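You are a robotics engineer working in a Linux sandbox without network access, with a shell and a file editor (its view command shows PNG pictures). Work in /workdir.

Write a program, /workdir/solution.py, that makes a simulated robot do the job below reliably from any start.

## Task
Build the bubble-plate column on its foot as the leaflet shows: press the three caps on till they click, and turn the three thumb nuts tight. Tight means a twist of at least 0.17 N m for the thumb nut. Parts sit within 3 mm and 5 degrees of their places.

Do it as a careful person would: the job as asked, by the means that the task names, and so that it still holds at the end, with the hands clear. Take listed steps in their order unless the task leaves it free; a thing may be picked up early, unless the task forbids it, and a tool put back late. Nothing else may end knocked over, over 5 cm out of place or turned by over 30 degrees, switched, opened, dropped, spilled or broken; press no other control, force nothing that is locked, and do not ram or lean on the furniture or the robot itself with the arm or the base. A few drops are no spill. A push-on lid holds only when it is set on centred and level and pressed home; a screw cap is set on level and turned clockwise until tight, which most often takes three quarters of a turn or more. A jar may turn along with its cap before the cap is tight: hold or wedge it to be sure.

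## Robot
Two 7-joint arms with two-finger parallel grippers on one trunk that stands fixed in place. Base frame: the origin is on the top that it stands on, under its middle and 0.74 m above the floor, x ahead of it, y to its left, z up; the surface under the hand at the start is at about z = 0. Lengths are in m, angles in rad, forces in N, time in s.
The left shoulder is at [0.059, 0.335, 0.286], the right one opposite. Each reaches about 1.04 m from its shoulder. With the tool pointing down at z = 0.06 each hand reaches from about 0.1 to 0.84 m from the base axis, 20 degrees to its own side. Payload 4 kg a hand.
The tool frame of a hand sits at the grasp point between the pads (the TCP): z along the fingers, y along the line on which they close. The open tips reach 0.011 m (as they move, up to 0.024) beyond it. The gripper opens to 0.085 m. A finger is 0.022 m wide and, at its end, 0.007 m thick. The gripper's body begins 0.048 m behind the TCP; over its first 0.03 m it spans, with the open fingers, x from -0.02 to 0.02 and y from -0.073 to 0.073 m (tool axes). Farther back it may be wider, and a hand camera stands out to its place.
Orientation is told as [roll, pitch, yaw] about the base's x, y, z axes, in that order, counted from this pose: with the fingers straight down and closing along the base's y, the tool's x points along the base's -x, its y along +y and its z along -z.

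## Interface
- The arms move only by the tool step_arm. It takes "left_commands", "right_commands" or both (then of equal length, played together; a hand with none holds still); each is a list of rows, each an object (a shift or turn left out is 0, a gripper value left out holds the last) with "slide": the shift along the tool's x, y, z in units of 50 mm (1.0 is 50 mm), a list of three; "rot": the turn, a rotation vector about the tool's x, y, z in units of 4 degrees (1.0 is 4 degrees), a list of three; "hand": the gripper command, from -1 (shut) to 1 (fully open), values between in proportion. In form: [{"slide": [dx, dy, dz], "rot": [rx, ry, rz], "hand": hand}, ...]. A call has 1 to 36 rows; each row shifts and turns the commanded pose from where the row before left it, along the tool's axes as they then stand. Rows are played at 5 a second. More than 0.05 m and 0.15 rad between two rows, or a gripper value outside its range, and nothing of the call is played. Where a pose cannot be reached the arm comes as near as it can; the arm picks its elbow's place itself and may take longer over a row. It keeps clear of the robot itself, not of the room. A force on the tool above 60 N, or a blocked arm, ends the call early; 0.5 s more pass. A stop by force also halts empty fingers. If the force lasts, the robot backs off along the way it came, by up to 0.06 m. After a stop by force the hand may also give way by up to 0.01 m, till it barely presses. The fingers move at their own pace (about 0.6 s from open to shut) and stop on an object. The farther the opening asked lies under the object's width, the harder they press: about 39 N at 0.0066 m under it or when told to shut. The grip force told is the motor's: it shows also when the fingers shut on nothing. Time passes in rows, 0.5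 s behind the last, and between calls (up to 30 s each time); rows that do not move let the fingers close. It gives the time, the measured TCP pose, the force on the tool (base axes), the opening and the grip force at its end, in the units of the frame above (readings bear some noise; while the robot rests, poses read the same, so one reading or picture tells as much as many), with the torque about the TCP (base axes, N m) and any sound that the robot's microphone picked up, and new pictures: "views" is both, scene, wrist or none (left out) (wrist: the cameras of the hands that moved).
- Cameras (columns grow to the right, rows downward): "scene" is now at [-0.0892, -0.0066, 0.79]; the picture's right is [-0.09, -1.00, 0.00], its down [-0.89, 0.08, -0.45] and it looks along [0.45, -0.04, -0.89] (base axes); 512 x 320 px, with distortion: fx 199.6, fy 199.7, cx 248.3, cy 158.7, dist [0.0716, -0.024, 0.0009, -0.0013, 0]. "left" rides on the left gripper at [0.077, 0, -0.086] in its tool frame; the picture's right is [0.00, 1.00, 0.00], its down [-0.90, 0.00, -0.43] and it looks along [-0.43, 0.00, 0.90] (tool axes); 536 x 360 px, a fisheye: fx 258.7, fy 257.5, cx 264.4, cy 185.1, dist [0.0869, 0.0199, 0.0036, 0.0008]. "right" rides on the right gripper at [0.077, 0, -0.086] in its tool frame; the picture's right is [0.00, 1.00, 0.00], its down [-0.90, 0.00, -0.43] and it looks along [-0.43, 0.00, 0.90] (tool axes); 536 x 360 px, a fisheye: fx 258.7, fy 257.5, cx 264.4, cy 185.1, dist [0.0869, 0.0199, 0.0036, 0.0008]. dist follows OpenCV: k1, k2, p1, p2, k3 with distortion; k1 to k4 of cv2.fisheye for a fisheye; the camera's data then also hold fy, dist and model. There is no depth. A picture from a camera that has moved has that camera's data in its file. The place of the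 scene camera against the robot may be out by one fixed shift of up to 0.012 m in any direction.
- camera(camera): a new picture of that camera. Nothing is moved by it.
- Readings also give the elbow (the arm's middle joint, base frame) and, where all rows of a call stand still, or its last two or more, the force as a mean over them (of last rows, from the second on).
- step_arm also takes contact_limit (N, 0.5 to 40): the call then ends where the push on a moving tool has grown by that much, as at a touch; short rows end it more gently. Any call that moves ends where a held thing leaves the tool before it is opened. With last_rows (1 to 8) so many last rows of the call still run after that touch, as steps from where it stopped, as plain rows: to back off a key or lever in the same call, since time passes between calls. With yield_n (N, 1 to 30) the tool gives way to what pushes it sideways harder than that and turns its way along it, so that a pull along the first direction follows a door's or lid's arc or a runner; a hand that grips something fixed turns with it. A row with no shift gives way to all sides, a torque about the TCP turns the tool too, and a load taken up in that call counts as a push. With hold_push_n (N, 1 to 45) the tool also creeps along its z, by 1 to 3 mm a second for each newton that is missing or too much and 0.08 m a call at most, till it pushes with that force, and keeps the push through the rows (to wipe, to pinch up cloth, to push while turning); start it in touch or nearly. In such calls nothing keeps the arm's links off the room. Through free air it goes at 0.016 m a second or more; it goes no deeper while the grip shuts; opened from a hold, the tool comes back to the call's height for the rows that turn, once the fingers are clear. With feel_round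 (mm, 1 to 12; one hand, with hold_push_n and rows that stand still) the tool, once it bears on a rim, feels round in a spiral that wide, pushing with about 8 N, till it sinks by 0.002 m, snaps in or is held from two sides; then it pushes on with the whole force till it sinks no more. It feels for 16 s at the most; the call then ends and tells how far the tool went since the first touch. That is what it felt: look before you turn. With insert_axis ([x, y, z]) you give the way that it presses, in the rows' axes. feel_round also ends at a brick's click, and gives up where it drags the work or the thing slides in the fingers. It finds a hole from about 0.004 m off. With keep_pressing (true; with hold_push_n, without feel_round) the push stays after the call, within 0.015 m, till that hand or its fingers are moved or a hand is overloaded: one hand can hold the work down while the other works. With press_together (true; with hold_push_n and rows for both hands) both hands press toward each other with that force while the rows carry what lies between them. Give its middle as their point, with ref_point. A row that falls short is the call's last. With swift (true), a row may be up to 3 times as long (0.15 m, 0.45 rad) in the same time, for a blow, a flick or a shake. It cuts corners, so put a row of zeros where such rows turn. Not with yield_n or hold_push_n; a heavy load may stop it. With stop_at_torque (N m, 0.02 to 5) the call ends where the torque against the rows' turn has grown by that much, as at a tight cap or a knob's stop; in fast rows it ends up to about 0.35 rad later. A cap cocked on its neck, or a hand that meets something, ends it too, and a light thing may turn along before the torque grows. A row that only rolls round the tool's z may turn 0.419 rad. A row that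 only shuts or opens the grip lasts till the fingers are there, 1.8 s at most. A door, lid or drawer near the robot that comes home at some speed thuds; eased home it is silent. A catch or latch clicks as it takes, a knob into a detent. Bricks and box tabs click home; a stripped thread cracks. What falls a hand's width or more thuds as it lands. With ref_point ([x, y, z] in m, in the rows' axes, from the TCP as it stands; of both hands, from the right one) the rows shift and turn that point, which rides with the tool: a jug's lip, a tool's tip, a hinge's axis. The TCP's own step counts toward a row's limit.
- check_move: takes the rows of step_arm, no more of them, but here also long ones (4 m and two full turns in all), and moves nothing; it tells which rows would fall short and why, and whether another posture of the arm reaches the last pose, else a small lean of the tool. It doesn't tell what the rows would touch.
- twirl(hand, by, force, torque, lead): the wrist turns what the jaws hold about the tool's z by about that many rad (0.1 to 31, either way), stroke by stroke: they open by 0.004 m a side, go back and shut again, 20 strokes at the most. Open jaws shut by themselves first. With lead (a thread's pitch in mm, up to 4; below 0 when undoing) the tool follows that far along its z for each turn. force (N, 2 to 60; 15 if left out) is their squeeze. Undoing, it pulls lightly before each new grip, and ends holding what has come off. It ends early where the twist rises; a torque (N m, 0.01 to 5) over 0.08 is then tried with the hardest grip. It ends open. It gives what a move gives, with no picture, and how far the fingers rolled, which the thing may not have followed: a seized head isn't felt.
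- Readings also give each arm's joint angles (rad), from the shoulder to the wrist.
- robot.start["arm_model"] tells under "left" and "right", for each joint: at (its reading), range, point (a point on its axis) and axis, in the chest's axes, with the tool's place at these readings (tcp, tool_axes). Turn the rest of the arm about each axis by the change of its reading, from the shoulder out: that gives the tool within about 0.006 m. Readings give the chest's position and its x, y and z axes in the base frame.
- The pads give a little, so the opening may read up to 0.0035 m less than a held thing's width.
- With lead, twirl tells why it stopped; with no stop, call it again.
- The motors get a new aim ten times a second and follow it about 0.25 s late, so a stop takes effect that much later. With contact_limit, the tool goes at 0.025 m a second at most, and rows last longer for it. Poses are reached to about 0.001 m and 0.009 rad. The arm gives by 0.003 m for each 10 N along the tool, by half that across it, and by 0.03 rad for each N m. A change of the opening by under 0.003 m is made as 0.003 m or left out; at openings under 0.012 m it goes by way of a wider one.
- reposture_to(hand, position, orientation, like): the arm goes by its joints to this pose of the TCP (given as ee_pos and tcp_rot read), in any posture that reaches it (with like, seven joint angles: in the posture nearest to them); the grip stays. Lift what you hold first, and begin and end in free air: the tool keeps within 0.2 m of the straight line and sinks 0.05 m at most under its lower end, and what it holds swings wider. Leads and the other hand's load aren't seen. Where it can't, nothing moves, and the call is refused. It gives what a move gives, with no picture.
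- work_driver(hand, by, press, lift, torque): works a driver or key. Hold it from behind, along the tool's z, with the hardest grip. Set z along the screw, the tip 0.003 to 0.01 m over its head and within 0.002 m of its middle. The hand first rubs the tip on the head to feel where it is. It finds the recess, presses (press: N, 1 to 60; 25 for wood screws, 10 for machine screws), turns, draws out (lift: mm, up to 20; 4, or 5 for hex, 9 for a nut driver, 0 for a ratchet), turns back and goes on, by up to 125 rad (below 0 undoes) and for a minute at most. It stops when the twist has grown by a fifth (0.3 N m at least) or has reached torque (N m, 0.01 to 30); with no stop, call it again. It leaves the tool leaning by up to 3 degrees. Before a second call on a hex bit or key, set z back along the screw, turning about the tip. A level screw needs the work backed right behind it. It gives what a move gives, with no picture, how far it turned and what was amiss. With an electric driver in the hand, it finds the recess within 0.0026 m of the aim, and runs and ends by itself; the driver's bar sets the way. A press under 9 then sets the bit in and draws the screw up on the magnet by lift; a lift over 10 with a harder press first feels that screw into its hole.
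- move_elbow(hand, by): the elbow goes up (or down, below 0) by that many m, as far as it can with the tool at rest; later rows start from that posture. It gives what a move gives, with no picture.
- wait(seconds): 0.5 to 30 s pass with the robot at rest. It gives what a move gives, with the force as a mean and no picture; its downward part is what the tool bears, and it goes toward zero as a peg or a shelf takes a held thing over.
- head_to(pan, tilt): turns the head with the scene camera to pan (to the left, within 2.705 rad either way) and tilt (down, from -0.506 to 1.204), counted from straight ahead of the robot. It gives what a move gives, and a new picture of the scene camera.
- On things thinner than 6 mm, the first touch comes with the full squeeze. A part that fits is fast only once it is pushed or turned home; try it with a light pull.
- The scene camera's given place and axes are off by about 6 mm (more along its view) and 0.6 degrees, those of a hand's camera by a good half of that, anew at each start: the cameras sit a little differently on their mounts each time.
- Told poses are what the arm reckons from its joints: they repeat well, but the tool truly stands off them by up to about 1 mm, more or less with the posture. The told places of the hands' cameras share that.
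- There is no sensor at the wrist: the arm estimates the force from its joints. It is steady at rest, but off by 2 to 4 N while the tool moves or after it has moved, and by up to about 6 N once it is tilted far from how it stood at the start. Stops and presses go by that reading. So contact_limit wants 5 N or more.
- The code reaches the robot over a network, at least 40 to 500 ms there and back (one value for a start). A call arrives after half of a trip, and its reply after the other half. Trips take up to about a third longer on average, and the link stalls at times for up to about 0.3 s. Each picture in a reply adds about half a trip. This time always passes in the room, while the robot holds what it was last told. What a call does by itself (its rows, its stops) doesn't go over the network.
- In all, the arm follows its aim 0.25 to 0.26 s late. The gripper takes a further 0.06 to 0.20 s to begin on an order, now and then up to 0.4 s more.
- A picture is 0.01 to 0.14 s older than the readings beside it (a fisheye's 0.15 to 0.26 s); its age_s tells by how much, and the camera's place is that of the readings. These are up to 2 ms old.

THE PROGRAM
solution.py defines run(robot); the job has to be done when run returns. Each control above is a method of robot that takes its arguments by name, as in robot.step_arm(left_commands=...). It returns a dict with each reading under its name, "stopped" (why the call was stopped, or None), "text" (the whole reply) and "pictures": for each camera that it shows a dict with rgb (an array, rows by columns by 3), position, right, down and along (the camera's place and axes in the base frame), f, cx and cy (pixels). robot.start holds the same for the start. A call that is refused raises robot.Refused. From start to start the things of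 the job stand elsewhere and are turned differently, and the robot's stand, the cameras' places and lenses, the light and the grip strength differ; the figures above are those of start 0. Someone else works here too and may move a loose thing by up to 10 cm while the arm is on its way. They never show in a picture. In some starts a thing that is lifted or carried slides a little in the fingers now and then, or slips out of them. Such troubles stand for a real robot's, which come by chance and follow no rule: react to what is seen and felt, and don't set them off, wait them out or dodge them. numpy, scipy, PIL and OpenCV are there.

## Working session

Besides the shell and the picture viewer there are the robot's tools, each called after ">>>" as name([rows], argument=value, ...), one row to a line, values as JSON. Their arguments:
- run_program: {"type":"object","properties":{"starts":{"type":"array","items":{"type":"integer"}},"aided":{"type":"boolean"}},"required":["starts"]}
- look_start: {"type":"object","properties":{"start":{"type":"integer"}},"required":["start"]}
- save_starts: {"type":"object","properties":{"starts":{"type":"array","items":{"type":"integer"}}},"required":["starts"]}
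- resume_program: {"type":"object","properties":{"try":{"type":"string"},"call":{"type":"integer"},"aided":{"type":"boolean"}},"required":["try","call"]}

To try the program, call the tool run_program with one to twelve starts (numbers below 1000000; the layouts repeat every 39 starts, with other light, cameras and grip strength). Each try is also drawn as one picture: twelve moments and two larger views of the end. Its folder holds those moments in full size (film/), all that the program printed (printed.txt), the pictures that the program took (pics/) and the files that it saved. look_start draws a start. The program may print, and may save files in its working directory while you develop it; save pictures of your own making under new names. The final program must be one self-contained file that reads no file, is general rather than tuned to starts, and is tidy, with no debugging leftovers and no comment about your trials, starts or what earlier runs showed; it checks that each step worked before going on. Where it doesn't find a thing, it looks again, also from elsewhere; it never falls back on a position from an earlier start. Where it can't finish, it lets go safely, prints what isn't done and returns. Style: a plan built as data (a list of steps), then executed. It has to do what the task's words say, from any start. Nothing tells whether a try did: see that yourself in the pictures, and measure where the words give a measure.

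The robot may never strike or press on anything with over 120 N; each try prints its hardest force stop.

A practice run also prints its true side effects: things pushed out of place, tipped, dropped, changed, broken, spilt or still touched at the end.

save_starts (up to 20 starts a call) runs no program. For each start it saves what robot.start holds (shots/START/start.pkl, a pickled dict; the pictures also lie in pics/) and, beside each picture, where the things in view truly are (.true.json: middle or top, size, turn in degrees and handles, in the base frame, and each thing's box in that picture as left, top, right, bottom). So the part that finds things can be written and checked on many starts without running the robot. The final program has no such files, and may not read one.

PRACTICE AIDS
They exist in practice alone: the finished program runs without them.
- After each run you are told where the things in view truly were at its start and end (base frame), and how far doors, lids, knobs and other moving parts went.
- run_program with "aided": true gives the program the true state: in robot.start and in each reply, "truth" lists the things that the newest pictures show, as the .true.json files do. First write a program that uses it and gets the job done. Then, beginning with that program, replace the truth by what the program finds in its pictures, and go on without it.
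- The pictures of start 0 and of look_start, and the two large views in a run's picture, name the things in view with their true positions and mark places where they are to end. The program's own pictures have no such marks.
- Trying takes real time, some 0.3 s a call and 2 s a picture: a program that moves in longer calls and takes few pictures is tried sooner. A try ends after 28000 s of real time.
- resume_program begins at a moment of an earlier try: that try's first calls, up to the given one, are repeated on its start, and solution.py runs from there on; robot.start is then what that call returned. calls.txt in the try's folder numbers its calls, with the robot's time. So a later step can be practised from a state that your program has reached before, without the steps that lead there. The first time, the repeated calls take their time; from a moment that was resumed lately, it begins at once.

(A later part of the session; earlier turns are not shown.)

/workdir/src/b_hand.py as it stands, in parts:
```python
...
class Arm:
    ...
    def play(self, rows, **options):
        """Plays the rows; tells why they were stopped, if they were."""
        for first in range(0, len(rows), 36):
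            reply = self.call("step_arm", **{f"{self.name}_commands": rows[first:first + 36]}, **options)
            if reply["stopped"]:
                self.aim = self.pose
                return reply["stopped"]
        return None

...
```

```bash
cd /workdir; sed -n '/STEP pipe 20/,/STEP nut 60/p' runs/037_start2/log.txt | grep -v "^      \|again\|blob\|->" | sed 's/  */ /g' | cut -c1-170 | uniq -c | head -70; grep -n -B4 -A3 "above 60\|60 N\|too high\|overload" runs/037_start2/log.txt | sed 's/  */ /g; s/step_arm //' | cut -c1-260 | head -30
```

```text
      1 STEP pipe 20
      1  grasp pipe ('left', 0.11, 0.0284, '[ 0. 0. 58.5] yaw 92.0 tilt 0.0', 'tool', '[435.1 371.9 58.6] yaw 92.0 tilt 0.2')
      1  track pipe [ 0.4 0.1 -0. ] 0.67 0.67
      1  track pipe [ 0.1 0. -0. ] 0.72 0.72
      1  track pipe [ 0.1 -0. 0.1] 0.71 0.71
      1  held [ 0.3 -0.4 -58.3] yaw 0.4 tilt 0.2 0.65 planned [ 0. 0. -58.5] yaw 0.0 tilt 0.0 free [ 0.5 -0.5 -58.9] yaw 0.4 tilt 0.4
      1  found pipe [134.2 -44.6 7.9] yaw 167.8 tilt 93.9 0.58
      1 RESULT pipe [134.4 -44.7 5.9] yaw 169.0 tilt 91.9 0.5401203742950491 TRUE-EST [1.2 1.1 3. ] yaw -12.0 tilt 94
      1  grasp pipe None
      1  grasp pipe ('right', 2.8, 0.0284, '[-21.4 -1.5 43.8] yaw -176.0 tilt 60.0', 'tool', '[321.2 178.5 28.3] yaw -179.1 tilt 34.2')
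      1  grasp pipe ('left', 3.79, 0.0284, '[-23.3 -3.3 46.3] yaw 8.0 tilt 60.0', 'tool', '[319.2 194.6 29.9] yaw 46.9 tilt 34.9')
      1  grasp pipe None
      1  grasp pipe ('right', 5.52, 0.0284, '[-23.4 -1.6 40.3] yaw -176.0 tilt 60.0', 'tool', '[288.5 193.8 30.5] yaw -44.1 tilt 34.2')
      1  grasp pipe ('right', 3.31, 0.0284, '[-20.9 0. 38.8] yaw 180.0 tilt 60.0', 'tool', '[283.8 180. 28.1] yaw -0.0 tilt 34.0')
      1  grasp pipe ('left', 3.88, 0.0284, '[-23.3 3.3 46.3] yaw -8.0 tilt 60.0', 'tool', '[285.4 160.8 29.9] yaw -136.9 tilt 34.9')
      1  grasp pipe None
      1  grasp pipe ('right', 2.35, 0.0284, '[-21.5 0. 49.8] yaw 180.0 tilt 60.0', 'tool', '[319.2 160.8 27.9] yaw 135.0 tilt 34.0')
      1  grasp pipe ('right', 1.13, 0.0284, '[-21.5 -3. -1.8] yaw 8.0 tilt 105.0', 'tool', '[135.4 -45. 29.7] yaw 167.0 tilt 14.4')
      1  grasp pipe ('right', 1.15, 0.0284, '[-21.5 -3. -1.8] yaw 8.0 tilt 105.0', 'tool', '[135.4 -45. 29.7] yaw 167.0 tilt 14.4')
      1  grasp pipe ('left', 1.08, 0.0284, '[-21.7 -0. -1.8] yaw 0.0 tilt 105.0', 'tool', '[134.8 -48. 29.9] yaw 168.3 tilt 12.1')
      1  grasp pipe ('left', 1.13, 0.0284, '[-21.7 -0. -1.8] yaw 0.0 tilt 105.0', 'tool', '[134.8 -48. 29.9] yaw 168.3 tilt 12.1')
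      1  track pipe [-0.4 1.2 -0. ] 0.46 0.46
      1  track pipe [-0. 0.2 0.1] 0.4 0.4
      1  track pipe [-0.3 0.2 -0. ] 0.39 0.39
      1  held [ -2.9 -1.5 -21. ] yaw -0.5 tilt 104.9 0.35 planned [ -3.9 0. -21.5] yaw 0.0 tilt 105.0 free [ -1.4 -1.5 -22.9] yaw -0.9 tilt 104.0
      1  load [-1.1 0.6 0.7] [-0.3 -1.8 0. ] 0.34 0.46 TRUE-EST [-0.7 -1.6 1.4] yaw 107.0 tilt 88
      1  SLID
      1  load [ 0.7 0.5 -1. ] [-0.1 0.4 -0. ] 0.46 0.49 TRUE-EST [ 0.2 -1.6 1.3] yaw 91.0 tilt 90
      1  SLID
      1  lower [ 1.1 -0.4 -0.5]
      1 RESULT pipe [324.8 180.8 9.3] yaw 172.5 tilt 94.5 0.5573752485361607 TRUE-EST [-1.9 -0.4 0.6] yaw 1.0 tilt 94
      1  grasp pipe None
      1  grasp pipe ('left', 3.48, 0.0284, '[-21.5 0. 49.8] yaw 0.0 tilt 60.0', 'tool', '[187.2 -20. 27.9] yaw 0.0 tilt 34.0')
      1  grasp pipe ('left', 3.87, 0.0284, '[-18.7 0. 49.1] yaw 180.0 tilt 45.0', 'tool', '[178.6 -1.4 25.2] yaw -135.0 tilt 49.0')
      4  grasp pipe None
      1  grasp pipe ('left', 4.58, 0.0284, '[-19.4 1.4 44.1] yaw 176.0 tilt 45.0', 'tool', '[161.4 -41.4 26.2] yaw 88.5 tilt 49.1')
      1  grasp pipe None
      1  grasp pipe ('right', 0.94, 0.0284, '[-19.3 -2.7 42. ] yaw 8.0 tilt 90.0', 'tool', '[281.6 180. 26.3] yaw -178.9 tilt 3.6')
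      1  grasp pipe ('right', 0.91, 0.0284, '[-19.3 -2.7 42. ] yaw -172.0 tilt 90.0', 'tool', '[281.6 180. 26.3] yaw 1.1 tilt 3.6')
      1  grasp pipe ('right', 0.79, 0.0284, '[-18.8 -1.3 -1. ] yaw 4.0 tilt 105.0', 'tool', '[324.6 179.5 28.2] yaw -178.2 tilt 12.3')
      1  grasp pipe ('left', 0.79, 0.0284, '[-18.8 -1.3 -1. ] yaw 4.0 tilt 105.0', 'tool', '[324.6 179.5 28.2] yaw -178.2 tilt 12.3')
      1  track pipe [-0.2 -0.1 -0.1] 0.56 0.56
      1  track pipe [ 0.2 -0.2 -0.1] 0.61 0.61
      1  track pipe [ 0.1 -0.1 0.1] 0.65 0.65
      1  held [ -3.8 -0. -18.5] yaw -0.3 tilt 105.0 0.5 planned [ -3.9 0. -18.5] yaw 0.0 tilt 105.0 free [ -3.3 -0.3 -19.3] yaw -0.9 tilt 104.2
      1  load [-1. -0.1 1. ] [ 0.8 -0.4 -0. ] 0.56 0.64 TRUE-EST [-1.4 -0.7 0.2] yaw 108.0 tilt 93
      1  load [-0.8 -0.1 0.9] [ 0.6 -0.3 0. ] 0.56 0.5 TRUE-EST [-0.7 -0.5 -0.3] yaw 100.0 tilt 94
      1  lower [ 1. 0.1 -0.3]
      1 RESULT pipe [159.4 2.7 8.5] yaw -95.7 tilt 92.5 0.5441633172904561 TRUE-EST [1.2 0.3 0.6] yaw 90.0 tilt 94
      1  grasp pipe None
      1  grasp pipe ('right', 2.8, 0.0284, '[-21.4 -1.5 43.8] yaw -176.0 tilt 60.0', 'tool', '[321.2 178.5 28.3] yaw -179.1 tilt 34.2')
      1  grasp pipe ('left', 3.79, 0.0284, '[-23.3 -3.3 46.3] yaw 8.0 tilt 60.0', 'tool', '[319.2 194.6 29.9] yaw 46.9 tilt 34.9')
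      1  grasp pipe None
      1  grasp pipe ('right', 5.52, 0.0284, '[-23.4 -1.6 40.3] yaw -176.0 tilt 60.0', 'tool', '[288.5 193.8 30.5] yaw -44.1 tilt 34.2')
      1  grasp pipe ('right', 3.31, 0.0284, '[-20.9 0. 38.8] yaw 180.0 tilt 60.0', 'tool', '[283.8 180. 28.1] yaw -0.0 tilt 34.0')
      1  grasp pipe ('left', 3.88, 0.0284, '[-23.3 3.3 46.3] yaw -8.0 tilt 60.0', 'tool', '[285.4 160.8 29.9] yaw -136.9 tilt 34.9')
      1  grasp pipe None
      1  grasp pipe ('right', 2.35, 0.0284, '[-21.5 0. 49.8] yaw 180.0 tilt 60.0', 'tool', '[319.2 160.8 27.9] yaw 135.0 tilt 34.0')
      1  grasp pipe ('right', 0.8, 0.0284, '[-18.8 -1.3 -1. ] yaw 4.0 tilt 105.0', 'tool', '[160.2 2.8 28. ] yaw -92.3 tilt 12.2')
      1  grasp pipe ('right', 0.83, 0.0284, '[-18.8 -1.3 -1. ] yaw 4.0 tilt 105.0', 'tool', '[160.2 2.8 28. ] yaw -92.3 tilt 12.2')
      1  grasp pipe ('right', 0.79, 0.0284, '[-18.8 -1.3 -1. ] yaw 4.0 tilt 105.0', 'tool', '[160.2 2.8 28. ] yaw -92.3 tilt 12.2')
      1  grasp pipe ('left', 1.1, 0.0284, '[-19.5 1.4 4. ] yaw 176.0 tilt 90.0', 'tool', '[162.7 -2.3 28.2] yaw 87.8 tilt 8.8')
      1  track pipe [ 0.8 1.1 -0.1] 0.56 0.56
      1  track pipe [ 0.7 0.1 -0.1] 0.65 0.65
      1  track pipe [-0.2 -0.7 -0. ] 0.69 0.69
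      1  held [ -3.9 -0.2 -19. ] yaw 0.6 tilt 104.6 0.57 planned [ -3.9 0. -18.5] yaw 0.0 tilt 105.0 free [ -3.6 -0.1 -19.4] yaw -0.2 tilt 104.2
      1  load [-1.2 -0.2 1.2] [ 0.6 -0.4 0. ] 0.6 0.7 TRUE-EST [-1.4 0.3 -0.7] yaw 60.0 tilt 94
      1  load [-1.3 -0.2 1.3] [ 0.3 -0.3 -0. ] 0.6 0.65 TRUE-EST [-1.3 0.1 -0.7] yaw 63.0 tilt 94
      1  lower [ 0.2 -0.3 -0.6]
      1 RESULT pipe [323.6 180.4 9.3] yaw 172.8 tilt 94.3 0.5488593681798778 TRUE-EST [-1.7 -0.2 0.5] yaw 1.0 tilt 94
1682- lower [-0.1 -0.2 0.6]
1683- [3018] l=1 p [ 117. -100.4 28.5] yaw 0.1 tilt 60.2 F [-0.7, 0.8, 0.8] w 0.0196 q [ 0.9 1.2 -0.1 1.5 -0.7 1.4 2.7] 
1684- [3020] l=1 p [ 117. -100.4 28.4] yaw 0.1 tilt 60.2 F [-0.7, 0.8, 0.5] w 0.0351 q [ 0.9 1.2 -0.1 1.5 -0.7 1.4 2.7] 
1685- [3022] l=5 p [ 127.3 -100.5 34.7] yaw 0.1 tilt 60.2 F [0.1, 0.3, -0.4] w 0.0351 q [ 0.9 1.2 -0.1 1.4 -0.7 1.4 2.7] 
1686: [3029] l=36 p [ 246.9 -100.2 110.2] yaw 4.1 tilt 61.2 F [0.4, -0.2, 0.9] w 0.0351 q [ 0.7 1.1 -0. 1.2 -0.7 1.7 2.5] stopped in row 33 (left hand): the force on the tool passed its limit at 60 N (the readings are from after the {'stops so far': '1, the ha
1687: [3033] l=10 p [ 110.4 -103.4 110.1] yaw -15.1 tilt 0.3 F [-1.3, -1.1, -0.3] w 0.0853 q [ 1.6 0.5 0.2 1.8 -0.1 0.8 2.1] {'stops so far': '1, the hardest at 60 N'}
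1688- picture v307 left
1689: [3035] l=1 p [ 110.8 -103.3 139.8] yaw -15.0 tilt 0.3 F [-0.5, 0.9, -1.1] w 0.0853 q [ 1.6 0.5 0.2 1.8 -0.1 0.8 2.1] {'stops so far': '1, the hardest at 60 N'}
1690: [3041] l=24 p [105.8 -87.5 139.4] yaw 89.9 tilt 0.2 F [0.8, -0.6, 0.6] w 0.0853 q [ 1.9 0.5 0.7 1.9 -0.4 0.9 0.5] {'stops so far': '1, the hardest at 60 N'}
1691: [3043] move_elbow hand=left by=0.25 p [106.2 -87.8 139.9] yaw 89.8 tilt 0.2 F [-0.7, 0.1, -1.4] w 0.0853 q [ 1.5 0.5 0.1 1.9 -0.1 0.8 0.2] {'stops so far': '1, the hardest at 60 N'}
1692: [3043] l=1 p [105.9 -87.7 110.1] yaw 89.8 tilt 0.3 F [-0.2, 0.3, 0.5] w 0.0853 q [ 1.5 0.5 0.1 1.9 -0.1 0.7 0.2] {'stops so far': '1, the hardest at 60 N'}
1693- picture v308 left
1694: [3051] l=30 p [ 104.4 -126.4 110.3] yaw -135.4 tilt 0.4 F [-0.8, 0.3, -0.4] w 0.0853 q [ 1.9 0.7 0.7 1.8 -0.5 0.9 -1.8] {'stops so far': '1, the hardest at 60 N'}
1695: [3053] move_elbow hand=left by=0.25 p [ 104. -126.4 110.3] yaw -135.0 tilt 0.3 F [0.3, 0.2, 0.5] w 0.0853 q [ 1.8 0.6 0.5 1.8 -0.4 0.8 -1.9] {'stops so far': '1, the hardest at 60 N'}
1696- picture v309 left
1697- again pipe [158.2 3.4 9.5] yaw -93.5 tilt 94.6 0.68
1698- again cap [ 99.2 -100.2 -0.1] yaw -0.2 tilt 0.2 0.81
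1699- blob [ 99. -100.] 49 cap/0/-0 0.81 cap/180/20 0.37 cap/91/10 0.37
1700-RESULT cap [ 99.2 -100.2 -0.1] yaw -0.2 tilt 0.2 0.8051039243152005 TRUE-EST [-0.2 0.2 0.6] yaw 180.0 tilt 0
1701-STEP nut 60
1702: [3056] l=4 p [228.3 -99.2 108.8] yaw -135.1 tilt 0.3 F [-0.7, -0.1, -1.0] w 0.0853 q [ 1.5 0.6 0.5 1.8 -0.4 0.8 -1.7] {'stops so far': '1, the hardest at 60 N'}
1703- picture v310 left
1704: [3062] l=23 p [221.6 -80.9 108.8] yaw 119.6 tilt 0.2 F [-0.7, -1.6, 0.0] w 0.0853 q [ 1.2 0.6 -0.1 1.8 0.1 0.8 -0.2] {'stops so far': '1, the hardest at 60 N'}
1705- picture v311 left
1706: [3065] l=1 p [221.1 -80.8 140.3] yaw 119.7 tilt 0.4 F [-0.4, -0.6, -2.3] w 0.0853 q [ 1.1 0.5 -0.1 1.8 0. 0.9 -0.2] {'stops so far': '1, the hardest at 60 N'}
1707: [3071] l=27 p [246.7 -91.6 139.9] yaw -0.1 tilt 0.5 F [-0.5, -0.9, 0.5] w 0.0853 q [ 0.7 0.6 -0.6 1.7 0.4 0.9 1.6] {'stops so far': '1, the hardest at 60 N'}
1708: [3072] move_elbow hand=left by=0.25 p [246.8 -91.3 139.9] yaw -0.0 tilt 0.4 F [-0.4, -0.3, -0.3] w 0.0853 q [ 1. 0.6 -0.2 1.7 0.1 0.9 1.9] {'stops so far': '1, the hardest at 60 N'}
1709: [3073] l=1 p [247.2 -91.5 108.4] yaw 0.0 tilt 0.2 F [-0.2, -0.5, 1.2] w 0.0853 q [ 1. 0.6 -0.2 1.7 0.1 0.8 1.9] {'stops so far': '1, the hardest at 60 N'}
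1710- picture v312 left
1711- again glass [ 280. -182.4 1.1] yaw -0.0 tilt 0.1 0.73
```

```bash
cd /workdir && awk '/STEP nut 60/{n++} n==1' runs/037_start25/log.txt | sed -n '1,/STEP nut 60$/p' | head -0; awk '/STEP nut 60/{n++} n==1' runs/037_start25/log.txt | grep -v "^      \|again\|->\|track\|load\|held" | sed 's/  */ /g' | cut -c1-190 | uniq -c | head -70
```

```text
      1 STEP nut 60
      1  blob [ 401. -403.] 49 nut/0/-1 0.76 nut/180/16 0.36 nut/89/11 0.42 nut/40/3 0.48
      1  grasp nut ('right', 0.28, 0.0398, '[ 0. 0. 29.7] yaw -144.0 tilt 0.0', 'tool', '[ 401.1 -402.7 29.1] yaw -144.0 tilt 0.0')
      1  blob [384. 292.] 72 nut/0/-0 0.17
      1  blob [384. 292.] 72 nut/0/-0 0.17 nut/180/16 0.09 nut/86/10 0.38 nut/50/5 0.30
      1  blob [340. -0.] 613 nut/0/8 0.12
      1  found nut [369. 285.9 10.2] yaw 73.2 tilt 86.2 0.38
      1  blob [380. 320.] 722 nut/0/0 0.33
      1  found nut [366.8 299.8 0.1] yaw 0.0 tilt 0.1 0.33
      1  blob [367. 300.] 49 nut/0/0 0.33 nut/180/16 0.27 nut/87/11 0.36 nut/45/5 0.31
      1 RESULT nut [366.5 288.8 11.3] yaw 88.5 tilt 87.4 0.3595046013914883 TRUE-EST [419.3 -83.7 -0.6] yaw 0.0 tilt 90
      1  blob [367. 297.] 49 nut/0/-0 0.28 nut/180/16 0.27 nut/89/11 0.35 nut/47/4 0.30
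      2  grasp nut None
      1  grasp nut ('left', 3.2, 0.0398, '[-18.3 2.6 26.3] yaw -8.0 tilt 45.0', 'tool', '[511.2 114.8 30. ] yaw 41.7 tilt 45.6')
      1  grasp nut ('left', 2.3, 0.0398, '[-16.6 0. 23.1] yaw 180.0 tilt 60.0', 'tool', '[500. 115.1 28.3] yaw -90.0 tilt 30.0')
      1  grasp nut ('right', 2.14, 0.0398, '[-16.6 -0. 23.1] yaw 180.0 tilt 60.0', 'tool', '[489.3 110.7 28.3] yaw -45.0 tilt 30.0')
      1  grasp nut ('right', 2.03, 0.0398, '[-16.6 0. 23.1] yaw 180.0 tilt 60.0', 'tool', '[484.9 100. 28.3] yaw -0.0 tilt 30.0')
      1  grasp nut None
      1  grasp nut ('right', 2.02, 0.0398, '[-16.6 0. 23.1] yaw 180.0 tilt 60.0', 'tool', '[500. 84.9 28.3] yaw 90.0 tilt 30.0')
      1  grasp nut ('right', 2.86, 0.0398, '[-18.3 -2.6 26.3] yaw 8.0 tilt 45.0', 'tool', '[511.2 85.2 30. ] yaw -41.7 tilt 45.6')
      8  grasp nut None
      1  grasp plate ('right', 0.14, 0.0604, '[-5.1 -8.9 31.6] yaw -120.0 tilt 0.0', 'tool', '[357. 139.8 49.4] yaw -103.1 tilt 0.1')
      1  lower [-0.2 -0.6 0. ]
      1  blob [ 372. -301.] 49 nut/0/-0 0.74 nut/180/15 0.34 nut/88/12 0.43 nut/43/5 0.46
      1 RESULT nut [ 372.4 -300.5 -0.5] yaw 0.0 tilt 0.0 0.7446580445861014 TRUE-EST [-0.4 0.5 0.5] yaw -169.0 tilt 0
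      1 STEP cap 60
      1  blob [270. 334.] 49 cap/0/-1 0.73 cap/180/20 0.33 cap/91/9 0.39
      1  grasp cap ('right', 1.09, 0.0356, '[ 0. 0. 34.4] yaw 0.0 tilt 0.0', 'tool', '[270. 333.7 33.8] yaw 0.0 tilt 0.3')
      1  blob [357. 150.] 1421 cap/0/6 0.42
      1  blob [383. 325.] 591 cap/0/18 0.34
      1  blob [340. -0.] 613 cap/0/8 0.22
      1  found cap [384.6 116.2 6. ] yaw -0.0 tilt 0.0 0.42
      1  blob [386. 119.] 49 cap/0/0 0.25 cap/180/21 0.23 cap/86/9 0.34
      1  blob [386. 119.] 49 cap/0/6 0.26 cap/180/27 0.21 cap/85/17 0.39
      1 RESULT cap [396.2 127.8 16.5] yaw -173.7 tilt 84.8 0.3923685506755131 TRUE-EST [ 104.2 -126.7 -6.5] yaw -110.0 tilt 0
      1  blob [490. -0.] 49 cap/0/-0 0.77 cap/180/20 0.35 cap/93/9 0.34
      1  grasp cap ('left', 0.12, 0.0356, '[ 0. -0. 34.4] yaw 88.0 tilt 0.0', 'tool', '[490.1 -0.2 33.9] yaw 88.0 tilt 0.3')
      1  lower [-0.3 -0.8 -0.2]
      1  blob [480. 139.] 49 cap/0/-0 0.84 cap/180/20 0.40 cap/87/9 0.39
      1 RESULT cap [479.7 139.4 -0.3] yaw -131.7 tilt 0.3 0.8410075490283735 TRUE-EST [0.3 0.7 0.8] yaw 30.0 tilt 0
```

```bash
cd /workdir; wc -l src/*; cat src/a_head.py src/b_hand.py
```

```text
   94 src/a_head.py
  287 src/b_hand.py
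  130 src/c_view.py
  226 src/d_shapes.py
  252 src/e_find.py
  125 src/f_room.py
  237 src/g_world.py
  316 src/h_grasp.py
  219 src/i_steps.py
   85 src/j_run.py
   33 src/z_debug.py
 2004 total
"""Builds the bubble-plate column on its foot: plate, pipe, three caps, glass, gasket, flange and three thumb nuts.

Lengths are in metres, angles in radians, poses are 4 x 4 matrices in the base frame.
"""
import itertools
from dataclasses import dataclass, field
from functools import cached_property, lru_cache

import cv2
import numpy as np
from scipy import ndimage
from scipy.spatial import cKDTree
from scipy.spatial.distance import cdist
from scipy.spatial.transform import Rotation

MM = 0.001
DEG = np.pi / 180
TURN = 2 * np.pi
UP = np.array([0.0, 0.0, 1.0])


class Trouble(Exception):
    """A step did not work."""


# ---------------------------------------------------------------- geometry

def pose(position=(0, 0, 0), rotation=None):
    T = np.eye(4)
    T[:3, 3] = position
    if rotation is not None:
        T[:3, :3] = rotation
    return T


def rot(vector):
    return cv2.Rodrigues(np.asarray(vector, float))[0]


def rotvec(R):
    return Rotation.from_matrix(R[:3, :3]).as_rotvec()


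def spin(angle):
    return pose(rotation=rot([0, 0, angle]))


def inverse(T):
    return pose(-T[:3, :3].T @ T[:3, 3], T[:3, :3].T)


def apply(T, points):
    return points @ T[:3, :3].T + T[:3, 3]


def shifted(T, shift):
    return pose(T[:3, 3] + shift, T[:3, :3])


def unit(vector):
    return vector / (np.linalg.norm(vector, axis=-1, keepdims=True) + 1e-12)


def polar(radius, angle, z=0.0):
    return np.array([radius * np.cos(angle), radius * np.sin(angle), z])


def wrap(angle, period=TURN):
    return (angle + period / 2) % period - period / 2


def lean_to(axis):
    """The rotation vector that takes the vertical to this axis by the shortest way."""
    hinge = np.cross(UP, axis)
    if np.linalg.norm(hinge) < 1e-9:
        return np.array([0.0 if axis[2] > 0 else np.pi, 0.0, 0.0])
    return unit(hinge) * np.arctan2(np.linalg.norm(hinge), axis[2])


def tilt_of(T):
    return float(np.arccos(np.clip(T[2, 2], -1, 1)))


def yaw_of(T):
    """The turn of a pose about its own axis, once that axis is stood upright."""
    R = rot(-lean_to(T[:3, 2])) @ T[:3, :3]
    return float(np.arctan2(R[1, 0], R[0, 0]))


def apart(a, b):
    """The distance between two poses or points, seen from above."""
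    a, b = (p[:2, 3] if np.ndim(p) == 2 else np.asarray(p)[:2] for p in (a, b))
    return float(np.linalg.norm(a - b))


# ---------------------------------------------------------------- the hand

DOWN = pose(rotation=np.diag([-1.0, 1.0, -1.0]))
CAMERA_MOUNT = pose([0.077, 0, -0.086], np.array([[0, 1, 0], [-0.9025, 0, -0.4307], [-0.4307, 0, 0.9025]]).T)
FULL_OPEN = 0.0851
WRIST = 0.3095
GIVE = 0.3 * MM
UPPER_ARM, FOREARM, LINK_RADIUS = 0.4208, 0.3143, 0.05
SHORTEST, LONGEST = 0.25, 0.718


def tip_reach(width):
    """How far the finger tips stand beyond the TCP at this opening."""
    return np.sqrt(0.0575 ** 2 - (width / 2 - 0.0057) ** 2) - 0.033


@lru_cache(maxsize=64)
def hand_boxes(width):
    """The hand at this opening as boxes (lowest corner, highest corner) in tool axes."""
    w, t = width / 2 / MM, tip_reach(width) / MM
    knee = np.interp(w, [0, 10, 42.5], [60, 64, 70]), np.interp(w, [0, 10, 42.5], [-62, -68, -88])
    finger = [(11, w, w + 7, t - 38, t), (9, w, w + 13, t - 38, t - 6), (13.5, w - 1, w + 17, t - 50, t - 33)]
    for share in np.linspace(0, 1, 6):
        y, z = w + 26 + share * (knee[0] - 6 - w - 26), t - 45 + share * (knee[1] + 5 - t + 45)
        finger.append((13.5 + 4.5 * min(1, 2 * share), y - 10, y + 7, z - 7, z + 6))
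        y, z = w + 6 + share * (7 - w), t - 43 + share * (-34 - t)
        finger.append((15 + 4.5 * min(1, 2 * share), y - 6, y + 6, z - 6, z + 6))
    boxes = [[(-x, y0, z0), (x, y1, z1)] for x, y0, y1, z0, z1 in finger]
    boxes += [[(-x, -y1, z0), (x, -y0, z1)] for x, y0, y1, z0, z1 in finger]
    boxes += [[(-15, -22, -65), (15, 22, -47)], [(-20, -knee[0], -100), (20, knee[0], -62)],
              [(-38, -38, -200), (38, 38, -98)], [(-57, -16, -118), (-30, 16, -79)],
              [(35, -46, -164), (81, 46, -139)], [(-46, -46, -360), (46, 46, -200)],
              [(35, -14, -125), (98, 14, -81)]]
    return np.array(boxes) * MM


@lru_cache(maxsize=64)
def hand_corners(width):
    boxes = hand_boxes(width)
    return np.vstack([boxes[:, pick, [0, 1, 2]] for pick in itertools.product((0, 1), repeat=3)])


def lowest(T, width):
    return (hand_corners(width) @ T[2, :3]).min() + T[2, 3]


def slant_cost(T):
    """What it costs to work with the tool slanted like this rather than straight down."""
    return 1 + T[2, 2] if T[2, 2] < -np.cos(68 * DEG) else np.inf


def gaps(points, boxes):
    """The distance from each point to the nearest of the boxes."""
    beyond = np.maximum(boxes[:, 0] - points[:, None], points[:, None] - boxes[:, 1])
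    return np.sqrt((np.maximum(beyond, 0) ** 2).sum(2).min(1))


def behind_boxes(eye, rays, boxes):
    """Which of the rays from the eye meet a box before they end."""
    rays = np.where(np.abs(rays) < 1e-9, 1e-9, rays)
    hit = np.zeros(len(rays), bool)
    for low, high in boxes:
        a, b = (low - eye) / rays, (high - eye) / rays
        enter, leave = np.minimum(a, b).max(1), np.maximum(a, b).min(1)
        hit |= (enter < leave) & (enter > 0) & (enter < 1)
    return hit


def grown(boxes, margin):
    return boxes + np.array([[-margin], [margin]])


class Arm:
    """One arm, which keeps count of the pose that it was last told to take."""

    def __init__(self, robot, name, readings):
        self.robot, self.name, self.readings = robot, name, readings
        self.side = 1 if name == "left" else -1
        self.shoulder = np.array([0.06, 0.33 * self.side, 0.286])
        self.aim = self.pose
        self.camera_fix = np.zeros(9)
        self.heard = []
        self.parked, self.berth = False, None
        self.foot = None
        self.balked = []
        self.load = self.sighting = None

    def reading(self, key):
        return self.readings[f"{self.name}_{key}"]

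    @property
    def pose(self):
        return pose(self.reading("ee_pos"), Rotation.from_euler("xyz", self.reading("tcp_rot")).as_matrix()) @ DOWN

    @property
    def width(self):
        return round(self.reading("grip_width"), 4)

    @property
    def borne(self):
        return self.reading("contact_force")[2]

    def call(self, control, **arguments):
        try:
            reply = getattr(self.robot, control)(**arguments)
        except self.robot.Refused as refusal:
            raise Trouble(f"{control} was refused: {refusal}") from None
        self.readings.update(reply)
        self.readings["stopped"] = reply.get("stopped")
        if reply.get("heard"):
            self.heard.append(str(reply["heard"]))
        trace(self, control, arguments, reply)  #D
        return reply

    def posture(self, T):
        """A tool pose as the wrist's distance and heading from the shoulder, the height, the roll and the lean."""
        out = T[:3, 3] - WRIST * T[:3, 2] - self.shoulder
        heading = np.arctan2(out[1], out[0])
        turned = spin(-heading) @ T @ DOWN
        return np.array([np.hypot(*out[:2]), heading, T[2, 3], yaw_of(turned) % TURN, *lean_to(turned[:3, 2])[:2]])

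    def from_posture(self, posture):
        distance, heading, height, roll, *lean = posture
        T = spin(heading) @ pose(rotation=rot([*lean, 0])) @ spin(roll) @ DOWN
        T[:2, 3] = (self.shoulder + polar(distance, heading) + WRIST * T[:3, 2])[:2]
        T[2, 3] = height
        return T

    def present_posture(self):
        posture = self.posture(self.aim)
        roll = np.pi - self.side * self.reading("joint angles")[6]
        posture[3] = roll + wrap(posture[3] - roll)
        return posture

    def joints(self, T):
        """Where the elbow and the wrist are at this tool pose, with the elbow up."""
        wrist = T[:3, 3] - WRIST * T[:3, 2]
        out = wrist - self.shoulder
        span = np.linalg.norm(out)
        bend = np.arccos(np.clip((span ** 2 + FOREARM ** 2 - UPPER_ARM ** 2) / (2 * span * FOREARM), -1, 1))
        return wrist - FOREARM * rot(unit(np.array([-out[1], out[0], 0])) * bend) @ out / span, wrist

    def links(self, elbow, wrist):
        return np.vstack([np.linspace(self.shoulder, elbow, 9)[3:], np.linspace(elbow, wrist, 7)[1:]])

    def body(self):
        """Points along the hand and the arm as they are now, and the room to be left round each."""
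        hand = self.pose[:3, 3] - np.linspace(0.02, WRIST, 7)[:, None] * self.pose[:3, 2]
        links = self.links(np.array(self.reading("elbow")), hand[-1])
        return np.vstack([hand, links]), np.r_[0.06, 0.1, 0.1, 0.1, 0.06, 0.06, 0.06, [LINK_RADIUS + 0.025] * len(links)]

    def shuns(self, T):
        """Whether the arm has failed to get to a pose much like this one before."""
        return any(apart(T, bad) < 0.03 and np.linalg.norm(rotvec(inverse(T) @ bad)) < 25 * DEG for bad in self.balked)

    def strain(self, T, most_roll=160 * DEG):
        """How near the arm is to the ends of its joints at this pose: 1 or more is out of reach."""
        elbow, wrist = self.joints(T)
        out, forearm = wrist - self.shoulder, unit(wrist - elbow)
        hinge = unit(np.cross(forearm, T[:3, 2]))
        twist = np.arccos(np.clip(hinge @ unit(np.array([-out[1], out[0], 0])), -1, 1))
        flex = np.arccos(np.clip(forearm @ T[:3, 2], -1, 1))
        roll = np.arccos(np.clip(-hinge @ T[:3, 1], -1, 1))
        return max((np.linalg.norm(out) - 0.485) / (LONGEST - 0.485), (0.485 - np.hypot(*out[:2])) / (0.485 - SHORTEST),
                   twist / (95 * DEG), abs(flex - 62 * DEG) / (54 * DEG), roll / most_roll,
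                   abs(np.arctan2(out[1], out[0])) / (135 * DEG))

    def raised(self, posture, height):
        """This posture with the tool at least that high, and drawn in if it has to be."""
        if height <= posture[2]:
            return posture
        posture = np.r_[posture[:2], height, posture[3:]]
        rise = height + WRIST * np.cos(np.hypot(*posture[4:])) - self.shoulder[2]
        posture[0] = np.clip(posture[0], SHORTEST + 0.01, np.sqrt((LONGEST - 0.015) ** 2 - rise ** 2))
        return posture

    def sweep(self, a, b):
        """Tool poses from one posture to another: this way never winds the wrist past its stop."""
        count = int(np.abs((b - a) * [1, max(a[0], b[0]), 1, 0.15, 0.3, 0.3]).max() / 0.012) + 1
        return [self.from_posture(posture) for posture in np.linspace(a, b, count + 1)[1:]]

    def line(self, goal, count=40):
        turn, shift = rotvec(inverse(self.aim) @ goal), goal[:3, 3] - self.aim[:3, 3]
        return [pose(self.aim[:3, 3] + shift * share, self.aim[:3, :3] @ rot(turn * share))
                for share in np.linspace(0, 1, count + 1)[1:]]

    def rows(self, path, stride):
        """Rows that follow the path from the present aim, each at most one stride long."""
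        rows, at = [], self.aim
        for T, following in zip(path, path[1:] + [None]):
            if following is not None:
                further = inverse(at) @ following
                if np.linalg.norm(further[:3, 3]) <= stride and np.linalg.norm(rotvec(further)) <= 0.14:
                    continue
            step = inverse(at) @ T
            shift, turn = step[:3, 3], rotvec(step)
            parts = int(max(np.linalg.norm(shift) / stride, np.linalg.norm(turn) / 0.14) * 0.999) + 1
            rows += [{"slide": (rot(-turn * i / parts) @ shift / parts / 0.05).tolist(),
                      "rot": (turn / parts / (4 * DEG)).tolist()} for i in range(parts)]
            at = T
        return rows

    def play(self, rows, **options):
        """Plays the rows; tells why they were stopped, if they were."""
        for first in range(0, len(rows), 36):
            reply = self.call("step_arm", **{f"{self.name}_commands": rows[first:first + 36]}, **options)
            if reply["stopped"]:
                self.aim = self.pose
                return reply["stopped"]
        return None

    def follow(self, path, stride=0.04, width=None, **options):
        rows = self.rows(path, stride)
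        if width is not None:
            rows[0]["hand"] = self.opening(width)
        self.aim = path[-1]
        return self.play(rows, **options)

    def go(self, goal, stride=0.02, width=None, **options):
        """Moves straight through free air and comes to rest at the goal."""
        stopped = self.follow(self.line(goal), stride, width, **options)
        if stopped:
            raise Trouble(f"the {self.name} arm was {stopped}")
        self.settle(goal)

    def settle(self, goal):
        for last in (False, False, True):
            self.rest()
            miss = inverse(goal) @ self.pose
            far, turned = np.linalg.norm(miss[:3, 3]), np.linalg.norm(rotvec(miss))
            if far < (4 if last else 1.8) * MM and turned < (2 if last else 0.9) * DEG:
                return
            self.aim = self.pose
            if last or far > 0.04 or turned > 20 * DEG or self.follow(self.line(goal), 0.01):
                self.balked.append(goal)
                raise Trouble(f"the {self.name} arm does not get to its aim")

    def creep(self, goal, stride=2 * MM, force=8):
        """Moves gently to a goal close by, and takes out on the way what the arm has missed its last aim by."""
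        self.aim = self.pose
        if self.touch(goal, stride, force) and np.linalg.norm((self.pose - goal)[:3, 3]) > 2.5 * MM:
            raise Trouble(f"something is in the way of the {self.name} hand")
        note(f"      crept {np.round((goal - self.pose)[:3, 3] / MM, 1)} {np.round(rotvec(inverse(self.pose) @ goal) / DEG, 2)}")  #D

    def touch(self, goal, stride=1 * MM, force=6):
        """Moves straight toward the goal until something bears on the tool; tells whether anything did."""
        stopped = self.follow(self.line(goal), stride, contact_limit=force)
        self.rest()
        return stopped is not None

    def push(self, force, **options):
        """Presses straight down with this force."""
        self.play([{}] * 8, hold_push_n=force, insert_axis=(-self.pose[2, :3]).tolist(), **options)
        self.aim = self.pose

    def ease(self, idle):
        """Takes the push off the tool; idle is the upward force that it read when it was free."""
        self.rest()
        self.aim = self.pose
        self.follow([shifted(self.aim, GIVE * max(0.0, self.borne - idle - 2) * UP)], 3 * MM)
        self.rest()
        self.aim = self.pose

    def raise_elbow(self):
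        elbow, wrist = self.joints(self.pose)
        if np.linalg.norm(self.reading("elbow") - elbow) > 0.07:
            try:
                self.call("move_elbow", hand=self.name, by=0.25)
            except Trouble:
                pass

    def rest(self):
        self.call("wait", seconds=0.5)

    @staticmethod
    def opening(width):
        return float(np.clip(2 * width / FULL_OPEN - 1, -1, 1))

    def grip(self, width):
        self.play([{"hand": self.opening(width)}])

    def picture(self):
        picture = self.robot.camera(camera=self.name)["pictures"][self.name]
        trace_view(self, picture)  #D
        return View(picture, self, self.pose, self.width)
```

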